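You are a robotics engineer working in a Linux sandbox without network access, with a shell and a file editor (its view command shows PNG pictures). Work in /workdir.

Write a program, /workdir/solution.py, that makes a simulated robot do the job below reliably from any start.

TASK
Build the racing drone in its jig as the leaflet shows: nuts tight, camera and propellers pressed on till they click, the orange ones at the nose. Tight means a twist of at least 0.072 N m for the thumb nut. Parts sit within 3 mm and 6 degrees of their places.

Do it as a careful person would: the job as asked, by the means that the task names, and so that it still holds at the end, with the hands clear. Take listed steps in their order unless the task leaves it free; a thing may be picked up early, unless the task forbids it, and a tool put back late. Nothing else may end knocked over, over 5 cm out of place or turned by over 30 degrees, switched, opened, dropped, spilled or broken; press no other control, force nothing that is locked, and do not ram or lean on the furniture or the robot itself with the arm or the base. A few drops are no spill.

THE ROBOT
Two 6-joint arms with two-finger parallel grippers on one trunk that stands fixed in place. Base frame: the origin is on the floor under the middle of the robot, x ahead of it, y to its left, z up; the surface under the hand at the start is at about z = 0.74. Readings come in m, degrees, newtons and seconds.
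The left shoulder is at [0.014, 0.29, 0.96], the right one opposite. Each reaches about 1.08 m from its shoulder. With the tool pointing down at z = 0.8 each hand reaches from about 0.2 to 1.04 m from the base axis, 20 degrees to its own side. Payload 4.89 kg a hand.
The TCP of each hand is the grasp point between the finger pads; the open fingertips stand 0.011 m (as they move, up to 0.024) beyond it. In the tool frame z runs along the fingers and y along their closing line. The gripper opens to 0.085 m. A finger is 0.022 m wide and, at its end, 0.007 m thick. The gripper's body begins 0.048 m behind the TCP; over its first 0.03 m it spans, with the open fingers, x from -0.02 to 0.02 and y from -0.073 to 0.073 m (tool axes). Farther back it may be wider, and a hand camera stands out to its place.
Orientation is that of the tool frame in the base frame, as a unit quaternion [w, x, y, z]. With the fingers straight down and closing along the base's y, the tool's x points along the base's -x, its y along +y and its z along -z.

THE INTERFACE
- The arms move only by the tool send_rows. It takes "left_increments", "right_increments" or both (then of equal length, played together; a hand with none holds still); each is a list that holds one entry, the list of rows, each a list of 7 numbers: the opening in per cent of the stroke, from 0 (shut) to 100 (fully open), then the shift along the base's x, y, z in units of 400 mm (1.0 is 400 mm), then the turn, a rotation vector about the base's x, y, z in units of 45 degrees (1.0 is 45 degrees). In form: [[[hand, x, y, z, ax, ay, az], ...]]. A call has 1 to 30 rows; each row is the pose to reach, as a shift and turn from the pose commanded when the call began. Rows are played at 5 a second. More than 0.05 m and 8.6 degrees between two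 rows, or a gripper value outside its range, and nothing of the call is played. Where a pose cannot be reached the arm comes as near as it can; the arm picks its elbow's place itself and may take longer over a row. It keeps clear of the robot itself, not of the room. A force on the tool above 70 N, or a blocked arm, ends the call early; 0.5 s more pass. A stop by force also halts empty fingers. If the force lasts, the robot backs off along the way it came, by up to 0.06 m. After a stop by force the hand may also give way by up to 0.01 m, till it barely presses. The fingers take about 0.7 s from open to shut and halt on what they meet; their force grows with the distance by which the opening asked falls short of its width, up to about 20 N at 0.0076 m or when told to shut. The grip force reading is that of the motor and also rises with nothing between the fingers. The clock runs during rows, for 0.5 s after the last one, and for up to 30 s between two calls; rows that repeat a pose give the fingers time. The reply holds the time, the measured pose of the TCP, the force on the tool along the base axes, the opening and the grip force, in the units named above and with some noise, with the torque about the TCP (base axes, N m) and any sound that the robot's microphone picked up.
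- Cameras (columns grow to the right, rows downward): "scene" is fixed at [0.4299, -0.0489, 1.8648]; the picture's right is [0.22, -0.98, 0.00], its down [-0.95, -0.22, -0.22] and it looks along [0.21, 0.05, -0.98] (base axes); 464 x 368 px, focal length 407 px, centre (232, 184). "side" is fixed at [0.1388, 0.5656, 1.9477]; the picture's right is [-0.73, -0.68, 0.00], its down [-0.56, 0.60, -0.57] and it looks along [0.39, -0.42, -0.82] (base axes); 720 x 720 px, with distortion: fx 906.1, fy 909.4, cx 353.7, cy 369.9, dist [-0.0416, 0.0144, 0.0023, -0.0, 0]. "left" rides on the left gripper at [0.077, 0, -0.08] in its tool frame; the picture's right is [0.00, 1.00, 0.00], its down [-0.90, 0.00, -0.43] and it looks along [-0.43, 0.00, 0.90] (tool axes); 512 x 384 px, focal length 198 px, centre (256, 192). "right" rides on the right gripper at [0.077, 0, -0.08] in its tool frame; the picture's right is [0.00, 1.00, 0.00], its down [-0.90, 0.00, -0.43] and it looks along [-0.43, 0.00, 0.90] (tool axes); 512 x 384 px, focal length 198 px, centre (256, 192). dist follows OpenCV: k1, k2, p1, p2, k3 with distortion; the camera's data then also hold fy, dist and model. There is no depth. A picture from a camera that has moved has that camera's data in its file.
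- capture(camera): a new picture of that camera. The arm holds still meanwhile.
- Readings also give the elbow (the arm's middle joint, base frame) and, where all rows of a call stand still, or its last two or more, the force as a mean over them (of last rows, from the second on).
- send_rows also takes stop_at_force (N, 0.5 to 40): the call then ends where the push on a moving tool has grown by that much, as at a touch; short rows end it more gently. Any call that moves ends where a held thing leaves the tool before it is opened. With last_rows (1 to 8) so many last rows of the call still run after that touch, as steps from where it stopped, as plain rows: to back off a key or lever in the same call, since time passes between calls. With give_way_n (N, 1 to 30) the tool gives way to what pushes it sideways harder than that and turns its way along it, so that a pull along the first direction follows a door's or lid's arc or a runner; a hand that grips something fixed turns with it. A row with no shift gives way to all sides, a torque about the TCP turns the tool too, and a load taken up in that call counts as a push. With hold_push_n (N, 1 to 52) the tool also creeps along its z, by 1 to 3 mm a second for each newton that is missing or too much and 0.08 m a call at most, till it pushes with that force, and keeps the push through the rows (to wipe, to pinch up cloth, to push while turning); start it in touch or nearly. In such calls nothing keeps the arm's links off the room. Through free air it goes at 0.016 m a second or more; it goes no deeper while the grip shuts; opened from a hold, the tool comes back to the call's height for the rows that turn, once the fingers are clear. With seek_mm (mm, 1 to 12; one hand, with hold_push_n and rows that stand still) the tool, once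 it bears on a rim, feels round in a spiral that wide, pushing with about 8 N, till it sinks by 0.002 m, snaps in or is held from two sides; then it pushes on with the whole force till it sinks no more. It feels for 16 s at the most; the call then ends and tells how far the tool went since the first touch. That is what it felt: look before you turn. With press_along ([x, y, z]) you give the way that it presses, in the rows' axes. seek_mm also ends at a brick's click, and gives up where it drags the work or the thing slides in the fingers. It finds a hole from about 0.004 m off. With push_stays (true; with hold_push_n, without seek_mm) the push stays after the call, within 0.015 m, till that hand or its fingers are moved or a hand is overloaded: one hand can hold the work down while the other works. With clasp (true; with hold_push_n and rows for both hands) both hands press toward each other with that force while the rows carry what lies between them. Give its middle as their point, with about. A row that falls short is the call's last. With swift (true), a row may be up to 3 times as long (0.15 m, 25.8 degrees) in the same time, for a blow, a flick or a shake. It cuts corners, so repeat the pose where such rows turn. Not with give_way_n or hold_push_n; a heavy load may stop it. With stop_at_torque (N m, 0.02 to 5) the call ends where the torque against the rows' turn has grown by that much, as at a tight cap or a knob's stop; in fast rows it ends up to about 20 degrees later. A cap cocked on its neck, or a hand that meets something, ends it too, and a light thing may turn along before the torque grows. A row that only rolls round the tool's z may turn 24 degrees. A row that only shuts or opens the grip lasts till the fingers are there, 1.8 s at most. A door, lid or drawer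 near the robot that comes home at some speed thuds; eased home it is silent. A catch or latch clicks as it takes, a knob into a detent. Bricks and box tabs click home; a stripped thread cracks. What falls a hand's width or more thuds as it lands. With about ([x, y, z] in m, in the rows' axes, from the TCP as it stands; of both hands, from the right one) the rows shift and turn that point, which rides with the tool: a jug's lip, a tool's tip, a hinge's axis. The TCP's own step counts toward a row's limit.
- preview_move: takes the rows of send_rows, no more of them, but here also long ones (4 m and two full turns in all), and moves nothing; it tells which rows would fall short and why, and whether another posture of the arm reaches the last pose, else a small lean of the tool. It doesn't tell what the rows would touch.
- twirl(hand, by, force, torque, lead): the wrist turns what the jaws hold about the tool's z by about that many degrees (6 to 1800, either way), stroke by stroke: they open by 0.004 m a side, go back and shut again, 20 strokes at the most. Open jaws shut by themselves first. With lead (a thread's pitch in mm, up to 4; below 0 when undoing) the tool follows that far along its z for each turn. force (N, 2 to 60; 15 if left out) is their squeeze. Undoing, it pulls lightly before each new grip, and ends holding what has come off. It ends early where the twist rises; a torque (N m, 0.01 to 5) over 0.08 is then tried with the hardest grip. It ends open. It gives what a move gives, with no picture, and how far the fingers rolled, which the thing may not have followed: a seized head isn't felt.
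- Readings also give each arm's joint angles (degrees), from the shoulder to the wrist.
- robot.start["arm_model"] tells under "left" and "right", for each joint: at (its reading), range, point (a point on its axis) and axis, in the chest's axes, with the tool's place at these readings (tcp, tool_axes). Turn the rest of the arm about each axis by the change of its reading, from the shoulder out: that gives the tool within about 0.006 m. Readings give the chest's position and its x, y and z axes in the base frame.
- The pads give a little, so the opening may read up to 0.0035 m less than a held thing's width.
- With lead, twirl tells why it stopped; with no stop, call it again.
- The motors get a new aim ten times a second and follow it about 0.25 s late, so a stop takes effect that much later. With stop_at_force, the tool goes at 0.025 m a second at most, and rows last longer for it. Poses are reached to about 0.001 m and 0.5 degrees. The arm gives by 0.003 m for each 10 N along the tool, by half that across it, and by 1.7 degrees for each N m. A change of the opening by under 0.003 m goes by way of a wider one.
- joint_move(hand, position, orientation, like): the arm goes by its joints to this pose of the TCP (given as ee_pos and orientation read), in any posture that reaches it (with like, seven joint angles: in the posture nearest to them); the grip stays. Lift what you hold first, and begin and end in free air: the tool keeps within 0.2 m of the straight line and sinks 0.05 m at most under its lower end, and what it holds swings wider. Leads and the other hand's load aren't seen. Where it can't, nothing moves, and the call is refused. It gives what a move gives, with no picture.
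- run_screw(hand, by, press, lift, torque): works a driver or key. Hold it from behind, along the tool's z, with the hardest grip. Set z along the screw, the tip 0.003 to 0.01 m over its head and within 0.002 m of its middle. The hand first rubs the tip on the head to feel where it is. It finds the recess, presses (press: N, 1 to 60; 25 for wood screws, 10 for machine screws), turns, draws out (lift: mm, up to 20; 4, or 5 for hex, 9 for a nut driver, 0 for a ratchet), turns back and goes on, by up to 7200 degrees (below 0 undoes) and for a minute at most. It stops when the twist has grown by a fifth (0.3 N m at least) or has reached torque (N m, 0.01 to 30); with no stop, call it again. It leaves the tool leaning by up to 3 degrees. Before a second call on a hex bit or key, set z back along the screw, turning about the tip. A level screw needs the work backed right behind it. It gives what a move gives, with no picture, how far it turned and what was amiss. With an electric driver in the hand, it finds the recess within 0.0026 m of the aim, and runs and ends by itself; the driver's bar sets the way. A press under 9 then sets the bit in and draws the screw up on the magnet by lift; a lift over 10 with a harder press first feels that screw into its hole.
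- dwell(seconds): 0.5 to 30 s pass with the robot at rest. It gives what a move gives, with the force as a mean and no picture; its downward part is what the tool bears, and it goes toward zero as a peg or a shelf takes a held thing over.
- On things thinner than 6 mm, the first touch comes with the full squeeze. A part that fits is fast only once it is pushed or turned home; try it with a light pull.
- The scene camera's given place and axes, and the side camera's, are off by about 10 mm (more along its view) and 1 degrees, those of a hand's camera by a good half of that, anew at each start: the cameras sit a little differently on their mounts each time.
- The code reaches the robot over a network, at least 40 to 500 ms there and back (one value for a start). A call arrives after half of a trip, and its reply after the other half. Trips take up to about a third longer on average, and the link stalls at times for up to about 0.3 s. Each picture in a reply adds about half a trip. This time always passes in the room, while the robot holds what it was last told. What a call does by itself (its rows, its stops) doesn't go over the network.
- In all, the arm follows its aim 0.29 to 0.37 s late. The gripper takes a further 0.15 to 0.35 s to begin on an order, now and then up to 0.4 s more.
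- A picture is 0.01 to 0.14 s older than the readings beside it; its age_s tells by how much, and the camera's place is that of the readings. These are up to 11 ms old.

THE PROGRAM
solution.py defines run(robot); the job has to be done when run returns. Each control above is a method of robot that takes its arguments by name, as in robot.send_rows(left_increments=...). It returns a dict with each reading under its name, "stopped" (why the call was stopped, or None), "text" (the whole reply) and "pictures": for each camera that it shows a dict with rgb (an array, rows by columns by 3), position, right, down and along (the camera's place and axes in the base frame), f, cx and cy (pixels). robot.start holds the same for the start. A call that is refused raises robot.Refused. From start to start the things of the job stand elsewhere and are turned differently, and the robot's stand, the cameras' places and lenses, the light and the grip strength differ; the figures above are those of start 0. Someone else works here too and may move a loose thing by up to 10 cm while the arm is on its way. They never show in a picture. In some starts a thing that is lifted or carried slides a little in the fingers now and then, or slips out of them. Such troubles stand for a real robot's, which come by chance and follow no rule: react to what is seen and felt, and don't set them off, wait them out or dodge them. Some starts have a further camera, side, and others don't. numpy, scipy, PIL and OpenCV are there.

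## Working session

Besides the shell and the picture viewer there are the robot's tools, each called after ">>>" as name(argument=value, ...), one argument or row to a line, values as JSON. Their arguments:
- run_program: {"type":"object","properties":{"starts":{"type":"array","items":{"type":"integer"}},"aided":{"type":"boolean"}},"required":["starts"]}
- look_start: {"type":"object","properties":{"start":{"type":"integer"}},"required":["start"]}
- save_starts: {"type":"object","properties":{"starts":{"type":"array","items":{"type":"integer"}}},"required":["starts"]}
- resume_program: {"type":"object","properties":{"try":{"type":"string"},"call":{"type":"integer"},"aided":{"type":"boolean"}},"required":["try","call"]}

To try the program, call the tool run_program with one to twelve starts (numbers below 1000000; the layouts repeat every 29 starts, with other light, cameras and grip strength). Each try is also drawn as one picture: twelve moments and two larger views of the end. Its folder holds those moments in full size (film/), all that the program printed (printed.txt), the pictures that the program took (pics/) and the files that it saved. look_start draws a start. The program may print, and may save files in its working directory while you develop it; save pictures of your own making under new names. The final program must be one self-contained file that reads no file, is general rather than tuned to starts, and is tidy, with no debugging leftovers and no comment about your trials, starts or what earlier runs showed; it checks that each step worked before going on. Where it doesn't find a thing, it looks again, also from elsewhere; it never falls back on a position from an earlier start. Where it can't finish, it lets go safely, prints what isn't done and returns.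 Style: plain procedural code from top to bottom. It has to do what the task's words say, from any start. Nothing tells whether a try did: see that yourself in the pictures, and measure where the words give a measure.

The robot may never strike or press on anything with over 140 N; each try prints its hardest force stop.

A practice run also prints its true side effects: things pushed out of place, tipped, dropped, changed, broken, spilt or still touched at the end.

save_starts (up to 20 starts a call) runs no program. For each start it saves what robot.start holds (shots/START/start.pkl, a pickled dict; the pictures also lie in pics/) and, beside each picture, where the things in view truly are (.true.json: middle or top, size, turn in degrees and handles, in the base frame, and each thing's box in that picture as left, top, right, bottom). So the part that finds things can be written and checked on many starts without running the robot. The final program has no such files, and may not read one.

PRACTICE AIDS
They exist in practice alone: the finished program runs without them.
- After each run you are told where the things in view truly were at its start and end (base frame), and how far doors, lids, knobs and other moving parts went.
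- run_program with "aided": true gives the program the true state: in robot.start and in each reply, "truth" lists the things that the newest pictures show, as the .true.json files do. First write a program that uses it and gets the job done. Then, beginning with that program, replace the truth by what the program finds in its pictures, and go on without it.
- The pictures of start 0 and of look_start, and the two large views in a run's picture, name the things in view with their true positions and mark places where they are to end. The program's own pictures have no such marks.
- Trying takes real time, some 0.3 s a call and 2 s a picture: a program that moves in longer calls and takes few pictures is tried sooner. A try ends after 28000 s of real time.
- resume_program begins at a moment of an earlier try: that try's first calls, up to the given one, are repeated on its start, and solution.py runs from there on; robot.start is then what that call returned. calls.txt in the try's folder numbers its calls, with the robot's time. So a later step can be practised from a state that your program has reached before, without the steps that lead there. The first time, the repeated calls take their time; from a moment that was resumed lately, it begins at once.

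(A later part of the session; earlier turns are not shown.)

```bash
cd /workdir; cat src/a_base.py src/g_work.py src/z_log.py mk.sh
```

```text
"""Builds the racing drone in its jig. Lengths are in mm and angles in degrees; poses are 4 x 4 matrices."""
from functools import lru_cache
from itertools import product

import cv2
import numpy as np
from scipy.ndimage import map_coordinates
from scipy.spatial.transform import Rotation

HANDS = ("left", "right")
SIDE = {"left": 1, "right": -1}
CORNERS = ((1, 1), (-1, 1), (-1, -1), (1, -1))
W = {}  # all that is known of the robot and the bench


# ---------------------------------------------------------------- poses

def pose(place=(0, 0, 0), turn=(0, 0, 0)):
    """The pose at a place, turned by a rotation vector."""
    result = np.eye(4)
    result[:3, :3] = cv2.Rodrigues(np.radians(turn, dtype=float))[0]
    result[:3, 3] = place
    return result


def flat(x, y, z, yaw=0.0):
    return pose((x, y, z), (0, 0, yaw))


def inverse(frame):
    return np.linalg.inv(frame)


def apply(frame, points):
    return np.asarray(points, float) @ frame[:3, :3].T + frame[:3, 3]


def turn_of(frame):
    return Rotation.from_matrix(frame[:3, :3]).as_rotvec(degrees=True)


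def yaw_of(frame):
    return np.degrees(np.arctan2(frame[1, 0] - frame[0, 1], frame[0, 0] + frame[1, 1]))


def raised(frame, height):
    return pose((0, 0, height)) @ frame


def turned(frame, pivot, turn):
    """A pose turned about a point, by a rotation vector in the base's axes."""
    return pose(pivot, turn) @ pose(-np.asarray(pivot)) @ frame


def length(vector):
    return np.sqrt(np.square(vector).sum(-1))


def cross(first, second):
    return np.array([first[k - 2] * second[k - 1] - first[k - 1] * second[k - 2] for k in range(3)])


def unit(vector):
    return vector / (length(vector)[..., None] + 1e-12)


def wrapped(angle):
    return (angle + 180) % 360 - 180


def apart(first, second):
    """The distance and the angle between two poses."""
    return length(first[:3, 3] - second[:3, 3]), length(turn_of(first @ inverse(second)))


DOWN = pose(turn=(0, 180, 0))
LENS = pose((77, 0, -80), (0, -25.45, 0)) @ flat(0, 0, 0, 90)


def hand_pose(place, yaw=0.0, lean=(0, 0)):
    """The tool pointing down with its camera behind it as seen along yaw, then leant about the base's x and y."""
    return pose(place, (lean[0], lean[1], 0)) @ flat(0, 0, 0, yaw) @ DOWN


def yaw_and_lean(tool):
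    axis = cross((0, 0, -1), tool[:3, 2])
    lean = unit(axis) * np.degrees(np.arctan2(length(axis), -tool[2, 2]))
    return yaw_of(pose(turn=-lean) @ tool @ DOWN), lean[:2]


def reach_of_tips(gap):
    """How far the fingertips stand beyond the TCP at an opening."""
    return np.sqrt(57.5 ** 2 - (gap / 2 - 5.5) ** 2) - 33.0


# ---------------------------------------------------------------- the arms

UPPER_ARM, FOREARM, WRIST_OFFSET, WRIST_LINK, HAND_LENGTH = 425.0, 392.0, 134.0, 100.0, 242.0


def posture(hand, tool):
    """How the arm stands with its tool at a pose: spare reach, two joint angles and balls that enclose its links."""
    mirror = np.array([1, -SIDE[hand], 1])
    root = W["root"][hand] * mirror
    tip, ahead, fingers = tool[:3, 3] * mirror, -tool[:3, 0] * mirror, tool[:3, 2] * mirror
    wrist = tip - HAND_LENGTH * fingers
    out = wrist - root
    pan = np.arctan2(out[1], out[0]) - np.arcsin(min(1.0, WRIST_OFFSET / length(out[:2])))
    along, inward = np.array([np.cos(pan), np.sin(pan), 0]), np.array([-np.sin(pan), np.cos(pan), 0])
    link = unit(cross(fingers, inward))
    knuckle = wrist - WRIST_LINK * link
    run, rise = (knuckle - root) @ along, knuckle[2] - root[2]
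    span = np.hypot(run, rise)
    bend = np.arccos(np.clip((span ** 2 - UPPER_ARM ** 2 - FOREARM ** 2) / (2 * UPPER_ARM * FOREARM), -1, 1))
    lift = np.arctan2(run, rise) - np.arctan2(FOREARM * np.sin(bend), UPPER_ARM + FOREARM * np.cos(bend))
    elbow = root + UPPER_ARM * (np.sin(lift) * along + np.array([0, 0, np.cos(lift)]))
    roll = np.arctan2(cross(link, ahead) @ fingers, link @ ahead)
    balls = np.array([elbow - 5 * inward, knuckle - 147 * inward, knuckle - 10 * link, wrist - 20 * fingers,
                      wrist + 80 * fingers]) * mirror
    return {"spare": UPPER_ARM + FOREARM - span, "pan": np.degrees(pan), "roll": np.degrees(roll),
            "balls": balls, "radii": np.array([58, 45, 45, 45, 45])}


def reachable(hand, tool):
    """Whether the arm gets its tool to a pose, and keeps off the walls there."""
    stance = posture(hand, tool)
    sideways = stance["balls"][:, 1] * SIDE[hand] + stance["radii"]
    return stance["spare"] > 8 and abs(stance["roll"]) < 168 and sideways.max() < W["wall"][hand] - 15


def unwound_yaw(hand, tool):
    """The tool's yaw, counted so that the last joint gets from one such yaw to any other within its range."""
    stance = posture(hand, tool)
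    near = (stance["roll"] - stance["pan"]) * SIDE[hand]
    return near + wrapped(yaw_and_lean(tool)[0] - near)


def note(reply):
    """Takes in the readings of a reply."""
    W["reply"] = reply
    for hand in HANDS:
        w, x, y, z = reply[hand + "_orientation"]
        turn = Rotation.from_quat([x, y, z, w]).as_rotvec(degrees=True)
        W["tool"][hand] = pose(1000 * np.array(reply[hand + "_ee_pos"]), turn)
        W["gap"][hand] = 1000 * reply[hand + "_finger_gap"]
        W["force"][hand] = np.array(reply[hand + "_wrist_force"])
    return reply


def play(hand, path, gap=None, **options):
    """Moves the tool through the poses of a path, a row each, until something stops it."""
    if gap is not None:
        W["grip"][hand] = float(np.clip(gap / 0.85, 0, 100))
    for first in range(0, len(path), 22):
        part, start = path[first:first + 22], W["aim"][hand]
        rows = [[W["grip"][hand], *((goal[:3, 3] - start[:3, 3]) / 400).tolist(),
                 *(turn_of(goal @ inverse(start)) / 45).tolist()] for goal in part]
        reply = note(W["robot"].send_rows(**{hand + "_increments": [rows]}, **options))
        W["aim"][hand] = part[-1]
        distance, angle = apart(part[-1], W["tool"][hand])
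        settled = first + 22 >= len(path)
        if reply["stopped"] or "hold_push_n" in options or (settled and (distance > 8 or angle > 3)):
            W["aim"][hand] = W["tool"][hand]
            break
    return reply


def line(hand, start, goal, step=40.0):
    """The poses on the straight way from one pose to another."""
    yaws = unwound_yaw(hand, start), unwound_yaw(hand, goal)
    leans = yaw_and_lean(start)[1], yaw_and_lean(goal)[1]
    turning = np.hypot(yaws[1] - yaws[0], length(leans[1] - leans[0]))
    count = int(np.ceil(max(apart(start, goal)[0] / step, turning / 7.5, 1)))
    return [hand_pose(start[:3, 3] * (1 - t) + goal[:3, 3] * t, yaws[0] * (1 - t) + yaws[1] * t,
                      leans[0] * (1 - t) + leans[1] * t) for t in np.arange(1, count + 1) / count]


def glide(hand, *goals, gap=None, step=40.0, rest=2, **options):
    """Moves straight from goal to goal and rests at the last one for some rows."""
    path = [W["aim"][hand]]
    for goal in goals:
        path += line(hand, path[-1], goal, step)
    return play(hand, path[1:] + [path[-1]] * rest, gap, **options)


def settle(hand, goal, tolerance):
    """Brings the tool closely to a pose. The arm ignores very small steps, so it backs off and comes again."""
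    for attempt in range(5):
        distance, angle = apart(W["tool"][hand], goal)
        if distance < tolerance and angle < 0.45:
            break
        if attempt:
            miss = 0.7 * (W["tool"][hand][:3, 3] - goal[:3, 3])
            W["aim"][hand] = pose(miss) @ turned(goal, goal[:3, 3], 0.7 * turn_of(W["tool"][hand] @ inverse(goal)))
        play(hand, [raised(goal @ flat(0, 0, 0, 1.3), 3), goal, goal, goal])
    return apart(W["tool"][hand], goal)[0] < 2


def lower(hand, height, force=3.0):
    """Goes straight down to a height or until it touches. Tells whether it touched."""
    drop = W["tool"][hand][2, 3] - height
    return bool(glide(hand, raised(W["aim"][hand], -drop), step=4, rest=1, stop_at_force=force)["stopped"])


def squeeze(hand, gap):
    """Opens or shuts the fingers and waits for them."""
    return play(hand, [W["aim"][hand]] * 4, gap)


def park(hand):
    """Takes a hand up and back, out of the other one's way."""
    rest = hand_pose((420, 330 * SIDE[hand], W["table"] + 290))
    if apart(W["aim"][hand], rest)[0] > 20:
        glide(hand, raised(W["aim"][hand], max(0, W["table"] + 170 - W["aim"][hand][2, 3])), rest, gap=85, rest=0)


def begin(robot):
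    W.clear()
    W.update(robot=robot, tool={}, gap={}, force={}, mount={hand: np.eye(4) for hand in HANDS},
             offsets={hand: [] for hand in HANDS}, tint={hand: TABLE_RGB for hand in HANDS}, sighted=set(),
             wall={hand: np.inf for hand in HANDS}, table=740.0, loose=[], built=[], load={hand: None for hand in HANDS})
    start = note(robot.start)
    W["aim"] = dict(W["tool"])
    W["grip"] = {hand: min(100.0, W["gap"][hand] / 0.85) for hand in HANDS}
    W["root"] = {hand: 1000 * (np.array(start["arm_model"][hand]["point"][0]) + start["chest position"])
                 for hand in HANDS}


# ---------------------------------------------------------------- handling a part

def examine(pictures, part):
    """Measures a part from close by. Tells whether it lies as it was thought to."""
    if not any(part is other for other in W["loose"]):
        return False
    before, middle = part["frame"], middle_of(part)
    ways = [likeness(pictures[-1], SHAPES[part["kind"]], turned(before, middle, (0, 0, yaw)), 6)
            for yaw in (0, 90, 180, 270)]
    part["frame"] = best_of((score + 0.1 * (number == 0), frame) for number, (score, frame) in enumerate(ways))[1]
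    measure(pictures, part)
    print("  examine", part["kind"], np.round([way[0] for way in ways], 2), xyz(part["frame"]), round(part["score"], 2), "moved", middle_of(part) - middle)  # dev
    if part["score"] < 0.3:
        W["loose"] = without(W["loose"], part)
        take_stock(pictures[-1:])
    return part["score"] >= 0.3 and length(middle_of(part) - middle) < 15 and apart(before, part["frame"])[1] < 20


def pick_up(move):
    """Looks at a part on the way down to it, grips it and lifts it. Tells whether the hand holds it."""
    part, hand, width, hold = move["part"], move["hand"], move["width"], move["hold"]
    travel(hand, overhead(part["frame"] @ hold, hand_points(width)), width + OPENING)
    tag("A " + part["kind"])  # dev
    pictures = [look(hand)]
    take_stock(pictures)
    if not examine(pictures, part):
        return False
    glide(hand, raised(part["frame"] @ hold, 24))
    tag("B " + part["kind"])  # dev
    pictures.append(look(hand))
    if not examine(pictures, part):
        return False
    draw_relief()
    grip = part["frame"] @ hold
    if cost_of_pose(hand, grip, width, part)[0] > 100:
        print("  no room")  # dev
        return False
    glide(hand, raised(grip, 14), rest=0)
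    touched = glide(hand, grip, step=4, stop_at_force=4)["stopped"]
    say(hand, "at grip")  # dev
    if not touched and settle(hand, grip, 0.9):
        squeeze(hand, 0)
        say(hand, "shut")  # dev
        if abs(W["gap"][hand] - width) < 3:
            slip = (inverse(grip) @ W["tool"][hand])[:3, 3]
            W["load"][hand] = {"kind": part["kind"], "hold": hold @ pose(slip * (1, 0, 1)), "width": W["gap"][hand]}
            W["loose"] = without(W["loose"], part)
            glide(hand, raised(W["aim"][hand], 10), step=5, rest=0)
            return True
        squeeze(hand, width + OPENING)
    part["failures"] = part.get("failures", 0) + 1
    return False


def holds_load(hand):
    return abs(W["gap"][hand] - W["load"][hand]["width"]) < 3


def check_load(hand):
    """Looks how the part sits in the fingers."""
    tag("load " + W["load"][hand]["kind"])  # dev
    load, picture = W["load"][hand], look(hand)
    shape, tool = SHAPES[load["kind"]], tool_at(picture)
    expected = tool @ inverse(load["hold"])
    for freedom in ((2, 0.5, 0, 0, 0, 0), (2, 0.5, 2, 0.5, 4, 0.5)):  # dev
        frame, _, met = fit([picture], shape, expected, freedom, tool @ pose((0, 0, 22)))  # dev
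        change = inverse(tool @ pose((0, 0, 22))) @ frame @ inverse(expected) @ tool @ pose((0, 0, 22))  # dev
        print("  load", change[:3, 3], turn_of(change), round(met, 2), round(likeness(picture, shape, frame)[0], 2))  # dev
    return picture


def let_go(hand):
    """Opens the fingers and lifts them clear. Gives the part as it should now stand."""
    load, W["load"][hand] = W["load"][hand], None
    part = {"kind": load["kind"], "frame": W["tool"][hand] @ inverse(load["hold"]), "score": SURE}
    squeeze(hand, load["width"] + OPENING)
    glide(hand, raised(W["aim"][hand], 10), raised(W["aim"][hand], 40), step=15)
    return part


def put_down(hand, goal):
    """Stands the load on the table."""
    tool = goal @ W["load"][hand]["hold"]
    travel(hand, raised(tool, 12))
    lower(hand, tool[2, 3] - 6, 2.5)
    say(hand, "put down")  # dev
    part = let_go(hand)
    part["frame"] = goal
    W["loose"].append(part)


ENTRY = {"arm": 48, "speed controller": 25, "flight controller": 16, "camera": 7.5, "standoff": 43, "top plate": 13,
         "nut": 10, "orange propeller": 9, "teal propeller": 9}  # the height over its seat at which a part engages
RING = [(0, 0)] + [radius * AROUND[k] for radius in (1.2, 2.4) for k in (0, 4, 2, 6, 1, 5, 3, 7)]


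def put_on(hand, seat):
    """Lowers the load on its seat."""
    kind = W["load"][hand]["kind"]
    travel(hand, overhead(W["aim"][hand], apply(inverse(W["load"][hand]["hold"]), SKINS[kind])))  # dev
    check_load(hand)  # dev
    travel(hand, raised(seat @ W["load"][hand]["hold"], ENTRY[kind] + 5))
    say(hand, "hover")  # dev
    if not holds_load(hand):
        W["load"][hand] = None
        return False
    check_load(hand)
    height = ENTRY[kind] + 2
    for x, y in RING[:5]:
        goal = pose((x, y, 0)) @ seat @ W["load"][hand]["hold"]
        settle(hand, raised(goal, height + 3), 0.4)
        say(hand, "settled")  # dev
        lower(hand, goal[2, 3] - 4)
        height = W["tool"][hand][2, 3] - goal[2, 3]
        say(hand, f"touch {height:.1f} side {W['tool'][hand][:2, 3] - goal[:2, 3]}")  # dev
        if height < 1.5 or kind == "nut" or (kind[-4:] in ("mera", "ller") and kind[0] in "cot" and height < ENTRY[kind] - 2):
            break
    if kind == "nut":
        for _ in range(6):
            reply = note(W["robot"].twirl(hand=hand, by=720, force=15, torque=0.1, lead=0.7))
            W["aim"][hand] = W["tool"][hand]
            say(hand, f"twirl {W['tool'][hand][2, 3] - goal[2, 3]:.1f}")  # dev
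            tag("twirled"); look(hand)  # dev
            if reply["stopped"]:
                break
    elif kind == "camera" or kind.endswith("propeller"):
        for force in (8, 8, 8, 8):
            lower(hand, goal[2, 3] - 14, force)
            say(hand, f"press {W['tool'][hand][2, 3] - goal[2, 3]:.1f}")  # dev
            if W["force"][hand][2] > 28:
                break
        glide(hand, raised(W["aim"][hand], W["force"][hand][2] / 3.5))
        say(hand, f"eased {W['tool'][hand][2, 3] - goal[2, 3]:.1f}")  # dev
    part = let_go(hand)
    part["frame"] = seat
    W["built"].append(part)
    tag("seated " + kind)  # dev
    picture = look(hand)
    frame, _, met = fit([picture], SHAPES[kind], seat, (2, 2, 0, 0, 0, 3))
    print("  seated", xyz(inverse(seat) @ frame), round(met, 2), round(likeness(picture, SHAPES[kind], seat)[0], 2))  # dev
    return True


# ---------------------------------------------------------------- the job

def steps():
    """The leaflet's steps: the kind of part, and the poses that it may have in its seat."""
    jig = W["jig"]
    return ([("arm", [jig @ flat(0, 0, 24.5, yaw)]) for yaw in (-45, 45, -135, 135)]
            + [("speed controller", [jig @ flat(0, 0, 29.5)]), ("flight controller", [jig @ flat(0, 0, 38.5)]),
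               ("camera", [jig @ flat(-50.8, 0, 24.5)])]
            + [("standoff", [jig @ flat(34 * x, 34 * y, 29.5, yaw) for yaw in ALL_ROUND]) for x, y in CORNERS]
            + [("top plate", [jig @ flat(0, 0, 59.5, yaw) for yaw in (0, 180)])]
            + [("nut", [jig @ flat(34 * x, 34 * y, 62.5, yaw) for yaw in ALL_ROUND]) for x, y in CORNERS]
            + [(("teal" if abs(yaw) < 90 else "orange") + " propeller",
                [jig @ flat(0, 0, 0, yaw) @ flat(125, 0, 49.5, turn) for turn in (0, 180)])
               for yaw in (45, -45, 135, -135)])


def hunt(kind, near):
    """Looks over the bench for a kind of part, first round a place."""
    places = CELLS[::45, ::55][W["bare"][::45, ::55]]
    for place in [near[:2], *places[length(places - near[:2]).argsort()]]:
        picture = view(np.append(place, W["table"]), 280)
        if picture:
            take_stock([picture])
        if of_kind(W["loose"], kind):
            return True
    return False


def next_move(kind, seats):
    """The move that seats a part of a kind, or else one that makes way for it; and whether it is the former."""
    draw_relief()
    parts = of_kind(W["loose"], kind)
    move = best_move(parts, seats, (0,) if kind == "nut" else FINE_PITCHES)
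    final = move is not None
    for part in sorted(parts, key=lambda part: part.get("failures", 0)):
        move = move or move_aside(part, seats)
    for _ in range(3):
        if move:
            part = move["part"]
            others = move["in the way"] + crowding(part, part["frame"], 2, 10) + crowding(part, move["goal"], 5, 0)
            clearing = move_aside(others[0]) if others else None
            if clearing:
                move, final = clearing, False
    return move, final


def install(kind, seats):
    """Brings a part of a kind to its seat. Tells whether it is there."""
    near = W["jig"][:3, 3]
    for _ in range(10):
        if not of_kind(W["loose"], kind) and not hunt(kind, near):
            return False
        move, final = next_move(kind, seats)
        if move is None:
            return False
        hand, near = move["hand"], middle_of(move["part"])
        print("MOVE", move["part"]["kind"], hand, "final" if final else "aside", round(move["cost"]), xyz(move["part"]["frame"]), "tool", *yaw_and_lean(move["part"]["frame"] @ move["hold"]), "->", xyz(move["goal"]), *yaw_and_lean(move["goal"] @ move["hold"]))  # dev
        if not pick_up(move):
            continue
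        if not final:
            put_down(hand, move["goal"])
        elif put_on(hand, move["goal"]):
            return True
    return False


def prepare():
    """Finds the jig, sights in both cameras and takes stock of the bench."""
    if not find_jig():
        return False
    round_jig, over_bench = [], []
    for hand in HANDS:
        tag("cal")  # dev
        round_jig += sight_in(hand)
        tag("survey")  # dev
        over_bench += survey(hand)
        park(hand)
    take_stock(over_bench)
    map_bench(over_bench + round_jig)
    print("jig", xyz(W["jig"]), "stock", [(part["kind"], round(float(part["score"]), 2)) for part in W["loose"]])  # dev
    return len(W["sighted"]) == 2


def run(robot):
    begin(robot)
    if not resumed():  # dev
        prepare()
    for kind, seats in steps()[len(W["built"]):]:
        checkpoint()  # dev
        if not install(kind, seats):
            print("Not done:", kind)
            break
    for hand in HANDS:
        park(hand)


# ---- development only
import pickle as _pk, time as _tm, traceback as _tb, sys as _sys, os as _os
np.set_printoptions(suppress=True, linewidth=170, precision=2)
LOG = []
RESUME = None
class _Spy:
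    def __init__(s, robot):
        s._r = robot; s.start = robot.start; s.Refused = robot.Refused; LOG.append(("start", {}, robot.start))
    def __getattr__(s, name):
        def call(**kw):
            try:
                r = getattr(s._r, name)(**kw)
            except s.Refused as e:
                LOG.append((name, kw, {"refused": str(e)})); raise
            LOG.append((name, kw, r)); return r
        return call
def tag(t): LOG.append(("tag", {}, t))
def xyz(f): return np.r_[f[:3, 3], yaw_of(f)]
def _n(): return sum(l[0] not in ('tag', 'start') for l in LOG) + W.get("n0", 0)
def extra(r): return [l for l in r["text"].split("\n") if not l.startswith(("left_", "right_", "chest", "clock", "stops so")) and "joints allow" not in l]
def say(hand, t=""):
    r = W["reply"]; e = W["tool"][hand][:3, 3] - W["aim"][hand][:3, 3]
    print(f"  #{_n()} t={r['clock']} {t}: err", e, "F", W["force"][hand], "gap", round(W["gap"][hand], 1), *extra(r))
def checkpoint():
    print("CHECKPOINT", _n(), "built", len(W["built"]), "cpu", round(_tm.process_time()))
    keep = {k: v for k, v in W.items() if k not in ("robot", "reply", "heights", "owners", "costs", "drawn")}
    if "bench" in keep: keep["bench"] = keep["bench"][::4, ::4].copy()
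    _pk.dump(keep, open(f"ck{_n()}.pkl", "wb"))
def resumed():
    if not RESUME: return False
    W.update(_pk.load(open(RESUME, "rb"))); W["bench"] = np.kron(W["bench"], np.ones((4, 4))).astype(np.float32)
    W["n0"] = int(RESUME.split("ck")[-1][:-4]); note(W["robot"].start)
    return True
_run = run
def run(robot):
    t = _tm.time(); out = _sys.stdout; _sys.stdout = open("out.txt", "w", buffering=1)
    try:
        _run(_Spy(robot))
    except Exception:
        _tb.print_exc(file=_sys.stdout); _tb.print_exc(limit=-2, file=out)
    finally:
        _sys.stdout.close(); _sys.stdout = out
        _pk.dump(LOG, open("log.pkl", "wb")); print("real", round(_tm.time() - t), "cpu", round(_tm.process_time()), "".join(open("out.txt").readlines()[-1:])[:300])
#!/bin/bash
# mk.sh dev [checkpoint] | mk.sh final
cd /workdir/src
if [ "$1" = final ]; then cat [a-w]_*.py | grep -v '# dev$' > ../solution.py
else cat [a-w]_*.py $EXTRA z_log.py > ../solution.py; [ -n "$2" ] && echo "RESUME = '/workdir/runs/$2.pkl'" >> ../solution.py; fi
python3 -m py_compile ../solution.py
```

```bash
cd /workdir; cat src/b_shapes.py src/c_sight.py
```

```text
# ---------------------------------------------------------------- shapes

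OTHER, TABLE, UNSEEN, WHITE, GREY, DARK, RED, ORANGE, GOLD, GREEN, TEAL, BLUE, PURPLE, KNOWN = range(14)
UP = np.array([0.0, 0.0, 1.0])


def prism(colour, outline, low, high, edges="all", frame=np.eye(4)):
    """A convex solid: an anticlockwise outline between two heights. Edges tells which of them show crisply."""
    foot = np.c_[outline, np.full(len(outline), float(low))]
    top, along = foot + (high - low) * UP, np.roll(foot, -1, 0) - foot
    out = unit(np.cross(along, UP))
    lines = [(top[i], along[i], out[i], UP) for i in range(len(top)) if edges != "none"]
    if edges == "all":
        lines += [(foot[i], along[i], out[i], -UP) for i in range(len(top))]
        lines += [(foot[i], top[i] - foot[i], out[i], out[i - 1]) for i in range(len(top))]
    marks = []
    for start, run, first, second in lines:
        count = int(np.clip(length(run) / 2.5, 1, 24))
        marks += [(start + (0.1 + 0.8 * (k + 0.5) / count) * run, unit(run), first, second) for k in range(count)]
    normals = np.vstack([UP, -UP, out])
    solid = {"colour": colour, "corners": np.vstack([foot, top]), "marks": np.reshape(marks, (-1, 4, 3)),
             "faces": np.c_[normals, np.r_[-high, low, -(out * foot).sum(1)]]}
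    return moved(solid, frame)


def moved(solid, frame):
    marks = solid["marks"] @ frame[:3, :3].T
    marks[:, 0] += frame[:3, 3]
    return {"colour": solid["colour"], "corners": apply(frame, solid["corners"]), "marks": marks,
            "faces": solid["faces"] @ inverse(frame)}


def box(colour, xs, ys, zs, edges="all", frame=np.eye(4)):
    return prism(colour, [(xs[0], ys[0]), (xs[1], ys[0]), (xs[1], ys[1]), (xs[0], ys[1])], *zs, edges, frame)


def drum(colour, centre, radius, zs, edges="all", frame=np.eye(4)):
    angles = np.arange(16) * np.pi / 8
    return prism(colour, centre + 1.013 * radius * np.c_[np.cos(angles), np.sin(angles)], *zs, edges, frame)


def shape_of(*solids):
    """Solids gathered into arrays. A mark is a point of an edge, the edge's direction and its faces' normals."""
    most = max(len(solid["faces"]) for solid in solids)
    return {"solids": solids, "colours": np.array([solid["colour"] for solid in solids]),
            "corners": np.vstack([solid["corners"] for solid in solids]),
            "faces": np.array([np.resize(solid["faces"], (most, 4)) for solid in solids]),
            "marks": np.vstack([solid["marks"] for solid in solids]),
            "mark_colours": np.concatenate([[solid["colour"]] * len(solid["marks"]) for solid in solids])}


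def cast(shape, eye, rays):
    """How far rays go until they meet a shape, and the colour that they meet."""
    faces = shape["faces"].astype(np.float32)
    slopes = faces[..., :3] @ rays.T.astype(np.float32) + 1e-9
    crossings = -(faces @ np.append(eye, 1).astype(np.float32))[..., None] / slopes
    entry = np.where(slopes < 0, crossings, 0).max(1)
    entry[entry >= np.where(slopes > 0, crossings, np.inf).min(1)] = np.inf
    return entry.min(0), np.where(np.isinf(entry.min(0)), OTHER, shape["colours"][entry.argmin(0)])


def skin_of(shape):
    """Points all over a shape's solids, closer together on the small ones."""
    points = []
    for solid in shape["solids"]:
        foot, top = np.split(solid["corners"], 2)
        step = np.clip(np.ptp(solid["corners"], axis=0).min() / 4, 3.5, 12)
        ends = np.hstack([foot, top])
        rim = np.vstack([np.linspace(first, second, int(length((second - first)[:3]) / step) + 1, endpoint=False)
                         for first, second in zip(ends, np.roll(ends, -1, 0))])
        points += list(np.linspace(rim[:, :3], rim[:, 3:], int(length(top[0] - foot[0]) / step) + 2))
        rings = int(-(solid["faces"][2:] @ np.append(foot.mean(0), 1)).max() / step)
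        points += [ring.reshape(-1, 3) for ring in np.linspace(ends.mean(0), rim, rings + 1, endpoint=False)]
    return np.vstack(points)


def hand_shape(gap):
    """The wrist, the gripper's camera and body and the fingers at an opening, in the tool's frame."""
    tip, pad = reach_of_tips(gap), gap / 2
    solids = [drum(DARK, (0, 0), 46, (-290, -150), "none"), box(DARK, (30, 95), (-23, 23), (-125, -80), "none"),
              drum(DARK, (0, 0), 40, (-150, -78), "none"), box(DARK, (-20, 20), (-32, 32), (-78, -56), "none")]
    for side in (0, 180):
        across = flat(0, 0, 0, side) @ pose(turn=np.full(3, 120 / np.sqrt(3)))
        solids += [box(DARK, (pad, pad + 7), (tip - 38, tip), (-11, 11), "none", across),
                   prism(DARK, [(pad + 6, tip - 48), (pad + 17, tip - 48), (pad + 14, tip - 9), (pad + 6, tip - 6)],
                         -8, 8, "none", across),
                   prism(DARK, [(8, -72), (20, -78), (pad + 13, tip - 46), (pad + 7, tip - 39), (pad + 2, tip - 44)],
                         -18, 18, "none", across),
                   prism(DARK, [(20, -84), (68, -84), (pad + 33, tip - 48), (pad + 25, tip - 44), (pad + 8, tip - 44)],
                         -13, 13, "none", across)]
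    return shape_of(*solids)


def mirrored(side):
    """The outline whose one half is given, about the x axis."""
    return [(x, -y) for x, y in side] + [(x, y) for x, y in side[::-1] if y]


def propeller_shape(colour):
    blade = mirrored([(8, 4.7), (20, 7.8), (34, 8.45), (50, 6.65), (63.4, 2.1)])
    return shape_of(drum(colour, (0, 0), 7.2, (0, 16.6)),
                    *(prism(colour, blade, -0.5, 0.5, frame=flat(0, 0, 4.9, yaw) @ pose(turn=(21, 0, 0)))
                      for yaw in (0, 180)))


EAR = mirrored([(20, 8), (48, 8), (52, 6.9), (55, 4), (56.1, 0)])
SHAPES = {
    "jig": shape_of(box(WHITE, (-107.65, 107.65), (-107.65, 107.65), (0, 6.7), "top"),
                    box(WHITE, (-65, 65), (-48, 48), (0, 21), "none"),
                    *(drum(WHITE, (88.4 * x, 88.4 * y), 11, (0, 24.5), "none") for x, y in CORNERS),
                    box(DARK, (-42, 42), (-42, 42), (21, 24.5), "none"),
                    box(DARK, (-64, 58), (-16, 16), (21, 24.5), "none"),
                    box(ORANGE, (-63.4, -38.2), (-12.6, 12.6), (24.5, 31.7), "top"),
                    box(DARK, (-60.4, -41.2), (-9.6, 9.6), (24.5, 31.8), "none"),
                    *(drum(GREY, (15.25 * x, 15.25 * y), 1.5, (24.5, 54.5), "none") for x, y in CORNERS),
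                    *(drum(GREY, (34 * x, 34 * y), 2, (24.5, 72.5), "none") for x, y in CORNERS)),
    "arm": shape_of(box(DARK, (13.8, 115), (-7.9, 7.9), (0, 5)), box(GOLD, (56.8, 60.4), (-3.4, 3.4), (5, 8.2)),
                    drum(DARK, (125, 0), 15.3, (0, 8)), drum(DARK, (125, 0), 13, (8, 21), "none"),
                    drum(GREY, (125, 0), 12.7, (21, 24.9), "top"), drum(GREY, (125, 0), 2.5, (24.9, 34), "none")),
    "speed controller": shape_of(box(DARK, (-21, 21), (-21, 21), (0, 3), "none"),
                                 box(GOLD, (21, 40.6), (-7.7, 7.7), (1.4, 7.9)),
                                 box(BLUE, (-19.9, 20.6), (-11.6, 11.6), (3, 7.2)),
                                 box(BLUE, (-11, 11), (-20.6, 20.6), (3, 6.6)),
                                 *(drum(DARK, (15.25 * x, 15.25 * y), 3.3, (3, 9), "none") for x, y in CORNERS)),
    "flight controller": shape_of(box(GREEN, (-19, 19), (-19, 19), (0, 3), "none"),
                                  box(DARK, (-14, 7), (-7.5, 7.5), (3, 8.8), "none"),
                                  prism(WHITE, [(-13.7, 0), (-3.8, -6.9), (-3.8, 6.9)], 8.8, 9),
                                  box(WHITE, (-3.8, 6.3), (-2.6, 2.6), (8.8, 9)),
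                                  box(WHITE, (12.9, 18.3), (-8.1, 8.1), (8.3, 8.5)),
                                  box(WHITE, (-7, 7), (13.3, 18.7), (8.3, 8.5)),
                                  box(GREY, (-7, 7), (-18.7, -13.3), (8.3, 8.5), "none"),
                                  *(drum(DARK, (15.25 * x, 15.25 * y), 3.3, (3, 9), "none") for x, y in CORNERS)),
    "camera": shape_of(box(RED, (-9.1, 9.1), (-9.1, 9.1), (0, 23.8)),
                       drum(DARK, (0, 0), 6.4, (9.1, 17.8), frame=pose((0, 0, 15.9), (0, -90, 0)))),
    "standoff": shape_of(drum(PURPLE, (0, 0), 5.75, (0.2, 29.6))),
    "top plate": shape_of(box(DARK, (-48, 48), (-19.1, 19.1), (0, 3)),
                          box(GREY, (-20, 20), (-17.8, 17.8), (3, 9.1), "top"),
                          *(prism(DARK, EAR, 0, 3, frame=flat(0, 0, 0, yaw)) for yaw in (45, 135, 225, 315))),
    "nut": shape_of(drum(GOLD, (0, 0), 7.35, (0.7, 9.4))),
    "orange propeller": propeller_shape(ORANGE),
    "teal propeller": propeller_shape(TEAL),
}
SKINS = {kind: skin_of(shape) for kind, shape in SHAPES.items()}


# ---------------------------------------------------------------- pictures

TABLE_RGB = np.array([112.0, 134.0, 154.0])
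HUES = {RED: (-20, 12, 0.55, 35), ORANGE: (12, 35, 0.62, 70), GOLD: (35, 64, 0.55, 35), GREEN: (90, 168, 0.35, 25),
        TEAL: (168, 192, 0.6, 60), BLUE: (198, 230, 0.68, 55), PURPLE: (236, 300, 0.38, 30)}
CHANNELS = {WHITE: (0.8, 0, 0), GREY: (0.8, 0, 0), DARK: (1.2, 0, -1.7), RED: (1, -1, 0), ORANGE: (0.7, 0, -0.7),
            GOLD: (0.35, 0.35, -1), GREEN: (-0.4, 1, -1.2), TEAL: (-0.9, 1.2, -0.4), BLUE: (-1.2, 0, 0.8),
            PURPLE: (0.6, -1.6, 0.6)}


def hue_saturation_value(rgb):
    hue, saturation, value = cv2.split(cv2.cvtColor(rgb.astype(np.float32), cv2.COLOR_RGB2HSV))
    return (hue + 40) % 360 - 40, saturation, value


def colours_of(rgb):
    """Sorts the pixels of a balanced picture by colour."""
    hue, saturation, value = hue_saturation_value(rgb)
    colours = np.full(hue.shape, OTHER, np.uint8)
    colours[saturation < 0.22] = GREY
    colours[(saturation < 0.22) & (value > 165)] = WHITE
    colours[(value < 55) | ((saturation < 0.3) & (value < 80))] = DARK
    colours[(hue > 188) & (hue < 228) & (saturation > 0.13 + 0.2 * np.clip(1.5 - value / 80, 0, 1))
            & (saturation < 0.6) & (value > 55)] = TABLE
    for colour, (first, last, least_saturation, least_value) in HUES.items():
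        colours[(hue >= first) & (hue < last) & (saturation > least_saturation) & (value > least_value)] = colour
    return colours


def picture_of(hand, shot):
    """A hand camera's shot with its colours balanced on the table's, and the fingers masked."""
    turn = Rotation.from_matrix(np.array([shot["right"], shot["down"], shot["along"]]).T).as_rotvec(degrees=True)
    given, read = pose(1000 * np.array(shot["position"]), turn), W["tool"][hand] @ LENS
    W["offsets"][hand].append(np.r_[given[:3, 3] - read[:3, 3], turn_of(given @ inverse(read))])
    hue, saturation, value = hue_saturation_value(shot["rgb"])
    table = shot["rgb"][(hue > 180) & (hue < 235) & (saturation > 0.08) & (saturation < 0.55) & (value > 70)]
    if len(table) > 8000:
        W["tint"][hand] = np.percentile(table, 60, axis=0)
    rgb = (shot["rgb"] * TABLE_RGB / W["tint"][hand]).astype(np.float32)
    picture = {"hand": hand, "given": given, "rgb": rgb, "colours": colours_of(rgb), "f": shot["f"],
               "centre": np.array([shot["cx"], shot["cy"]]) - 0.5}
    fingers = hand_shape(W["gap"][hand])["solids"][3:]
    picture["colours"][covered(picture, fingers, tool_at(picture), 1 if hand in W["sighted"] else 16)] = UNSEEN
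    return picture


def look(hand):
    return picture_of(hand, W["robot"].capture(camera=hand)["pictures"][hand])


def tool_at(picture):
    """Where the tool stood for a picture. The camera's data are finer than the readings but have a steady offset."""
    if picture.get("offsets") != len(W["offsets"][picture["hand"]]):
        offset = np.mean(W["offsets"][picture["hand"]], axis=0)
        lens = pose(turn=-offset[3:]) @ picture["given"]
        lens[:3, 3] = picture["given"][:3, 3] - offset[:3]
        picture.update(tool=lens @ inverse(LENS), offsets=len(W["offsets"][picture["hand"]]))
    return picture["tool"]


def lens_at(picture):
    return tool_at(picture) @ LENS @ W["mount"][picture["hand"]]


def view_of(target, yaw, distance, pitch=0.0):
    """The tool pose whose camera has a target at a distance, in the free part of its picture."""
    tool = flat(0, 0, 0, yaw) @ pose(turn=(0, -pitch, 0)) @ DOWN
    return pose(target - apply(tool, LENS[:3, 3] + distance * np.array([-0.2, 0, 0.98]))) @ tool


def pixels_of(picture, points, lens=None):
    seen = apply(inverse(lens_at(picture) if lens is None else lens), points)
    return seen[..., :2] / np.maximum(seen[..., 2:], 5) * picture["f"] + picture["centre"]


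def rays_of(picture, pixels):
    rays = np.insert((np.asarray(pixels) - picture["centre"]) / picture["f"], 2, 1, axis=-1)
    return unit(rays) @ lens_at(picture)[:3, :3].T


def point_at(picture, pixel, height):
    """The point at a height that shows at a pixel."""
    eye, ray = lens_at(picture)[:3, 3], rays_of(picture, pixel)
    return eye + ray * (height - eye[2]) / min(ray[2], -0.05)


def colours_at(picture, pixels):
    rows, columns = picture["colours"].shape
    column, row = np.moveaxis(np.rint(pixels).astype(int), -1, 0)
    inside = (column >= 0) & (column < columns) & (row >= 0) & (row < rows)
    return np.where(inside, picture["colours"][row.clip(0, rows - 1), column.clip(0, columns - 1)], UNSEEN)


def covered(picture, solids, frame, margin):
    """The pixels that solids at a pose cover, with a margin."""
    mask = np.zeros(picture["colours"].shape, np.uint8)
    for solid in solids:
        corners = pixels_of(picture, apply(frame, solid["corners"])).clip(-5000, 5000)
        cv2.fillConvexPoly(mask, cv2.convexHull(np.rint(corners).astype(np.int32)), 1)
    return cv2.dilate(mask, np.ones((2 * margin + 1, 2 * margin + 1))) > 0


# ---------------------------------------------------------------- finding a shape in pictures

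def votes_for(colour):
    """How each colour seen speaks for a place that should have a colour."""
    votes = np.full(13, -0.3, np.float32)
    votes[[TABLE, UNSEEN, OTHER]] = 0 if colour == GREY else -1, 0, 0.2
    akin = {DARK: [GREY], GREY: [WHITE, DARK, ORANGE], WHITE: [GREY], GREEN: [DARK, GREY, OTHER, BLUE],
            BLUE: [DARK], GOLD: [ORANGE], PURPLE: [DARK], RED: [DARK]}
    votes[akin.get(colour, [])] = 0.8 if colour == GREEN else 0.5
    votes[colour] = 1
    return votes


def likeness(picture, shape, frame, spread=0.0):
    """How well a picture shows a shape at a pose, slid sideways by up to spread. Gives the score and that pose."""
    corners = apply(frame, shape["corners"])
    outline, eye, middle = pixels_of(picture, corners), lens_at(picture)[:3, 3], corners.mean(0)
    step = max(np.ptp(outline, axis=0).max() / 32, 0.8)
    slack = int(np.ceil(spread * picture["f"] / length(middle - eye) / step))
    axes = [np.arange(-4 - slack, np.ptp(side) // step + 5 + slack) * step + side.min() for side in outline.T]
    grid = np.stack(np.meshgrid(*axes), axis=-1)
    inner = grid[slack:grid.shape[0] - slack, slack:grid.shape[1] - slack]
    rays = rays_of(picture, inner.reshape(-1, 2)) @ frame[:3, :3]
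    wanted = cast(shape, apply(inverse(frame), eye), rays)[1].reshape(inner.shape[:2])
    seen, body = colours_at(picture, grid), (wanted != OTHER).astype(np.uint8)
    rim = cv2.dilate(body, np.ones((9, 9))) > cv2.dilate(body, np.ones((5, 5)))
    present = [colour for colour in np.unique(wanted) if colour != OTHER]
    if not present:
        return -1.0, frame
    main = max(present, key=lambda colour: (wanted == colour).sum())
    pairs = [(votes_for(colour)[seen], wanted == colour) for colour in present]
    pairs.append((votes_for(main).clip(0)[seen], rim * -(body.sum() / rim.sum())))
    scores = sum(cv2.matchTemplate(image.astype(np.float32), mask.astype(np.float32), cv2.TM_CCORR)
                 for image, mask in pairs)
    row, column = np.unravel_index(scores.argmax(), scores.shape)
    shifted = pixels_of(picture, middle) + step * (np.array([column, row]) - slack)
    return scores.max() / body.sum(), pose(point_at(picture, shifted, middle[2]) - middle) @ frame


def edges_of(picture, shape, frame, lens, span):
    """Seeks a shape's outline within span pixels. Gives its points, where they were found and the way across."""
    eye = apply(inverse(frame), lens[:3, 3])
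    facing = np.einsum("nij,nj->ni", shape["marks"][:, 2:], eye - shape["marks"][:, 0]) > 0
    outline = facing[:, 0] != facing[:, 1]
    (points, along, first, second), colours = shape["marks"][outline].swapaxes(0, 1), shape["mark_colours"][outline]
    outside = points + 0.3 * unit(first + second)
    depth, behind = cast(shape, eye, unit(outside - eye))
    pixels, ahead, beside = (pixels_of(picture, apply(frame, at), lens) for at in (points, points + along, outside))
    along = unit(ahead - pixels)
    across = along[:, ::-1] * (1, -1)
    across *= np.sign(((beside - pixels) * across).sum(1))[:, None]
    steps = np.arange(-span - 1, span + 1.01, 0.5)
    probes = (pixels[:, None, None] + steps[:, None, None] * across[:, None, None]
              + np.array([-1, 0, 1])[:, None] * along[:, None, None])
    rgb = np.stack([map_coordinates(picture["rgb"][..., k], [probes[..., 1], probes[..., 0]], order=1).mean(2)
                    for k in range(3)], axis=-1)
    profile = np.einsum("nsk,nk->ns", rgb, np.reshape([CHANNELS[colour] for colour in colours], (-1, 3)))
    fall = profile[:, :-2] - profile[:, 2:]
    fall, steps = (fall[:, :-2] + 2 * fall[:, 1:-1] + fall[:, 2:]) / 4, steps[2:-2]
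    peak = (fall * np.exp(-0.5 * (steps / span) ** 2)).argmax(1)
    before, top, after = (fall[np.arange(len(peak)), np.clip(peak + k, 0, len(steps) - 1)] for k in (-1, 0, 1))
    offset = steps[peak] + np.clip(0.25 * (before - after) / np.minimum(before - 2 * top + after, -1e-6), -0.5, 0.5)
    found = pixels + offset[:, None] * across
    visible = (depth > length(points - eye) - 0.3) & (behind != colours)
    visible &= (colours_at(picture, found + across) != UNSEEN) & (colours_at(picture, pixels) != UNSEEN)
    good = visible & (top > 6) & (peak > 0) & (peak < len(steps) - 1)
    return points[good], found[good], across[good], visible.sum()


def fit(pictures, shape, frame, freedom, axes=None, spans=(4, 2.5, 2, 2)):
    """Lays a shape's outline on the edges in pictures. Freedom tells how far it may shift along and turn about the
    axes and, with six more numbers, how far the camera may on its mount. Gives the pose, the change of the mount
    and the share of the outline that was met."""
    axes = pose(apply(frame, shape["corners"]).mean(0)) if axes is None else axes
    freedom = np.pad(np.array(freedom, float), (0, 12 - len(freedom)))
    free, change = np.eye(12)[freedom > 0] * freedom, np.zeros(12)
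    lenses = [lens_at(picture) for picture in pictures]

    def poses(change):
        return axes @ pose(change[:3], change[3:6]) @ inverse(axes) @ frame, pose(change[6:9], change[9:])

    def misses(change):
        placed, mount = poses(change)
        return np.concatenate([((pixels_of(picture, apply(placed, points), lens @ mount) - found) * across).sum(1)
                               for picture, lens, (points, found, across, _) in zip(pictures, lenses, edges)])

    for span in spans:
        placed, mount = poses(change)
        edges = [edges_of(picture, shape, placed, lens @ mount, span) for picture, lens in zip(pictures, lenses)]
        miss = misses(change)
        slopes = np.array([(misses(change + 1e-4 * way) - miss) / 1e-4 for way in free]).T
        so_far, step = change[freedom > 0] / freedom[freedom > 0], np.zeros(len(free))
        for scale in (3, 2, 1, 1, 1, 1):
            weights = 2 / (1 + ((miss + slopes @ step) / (scale * max(0.3, span / 8))) ** 2)
            step = -np.linalg.solve((slopes.T * weights) @ slopes + np.eye(len(free)),
                                    slopes.T @ (weights * miss) + so_far)
        change = change + step @ free
    met = (np.abs(miss + slopes @ step) < 0.8).sum() / max(sum(edge[3] for edge in edges), 8)
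    return (*poses(change), met)
```

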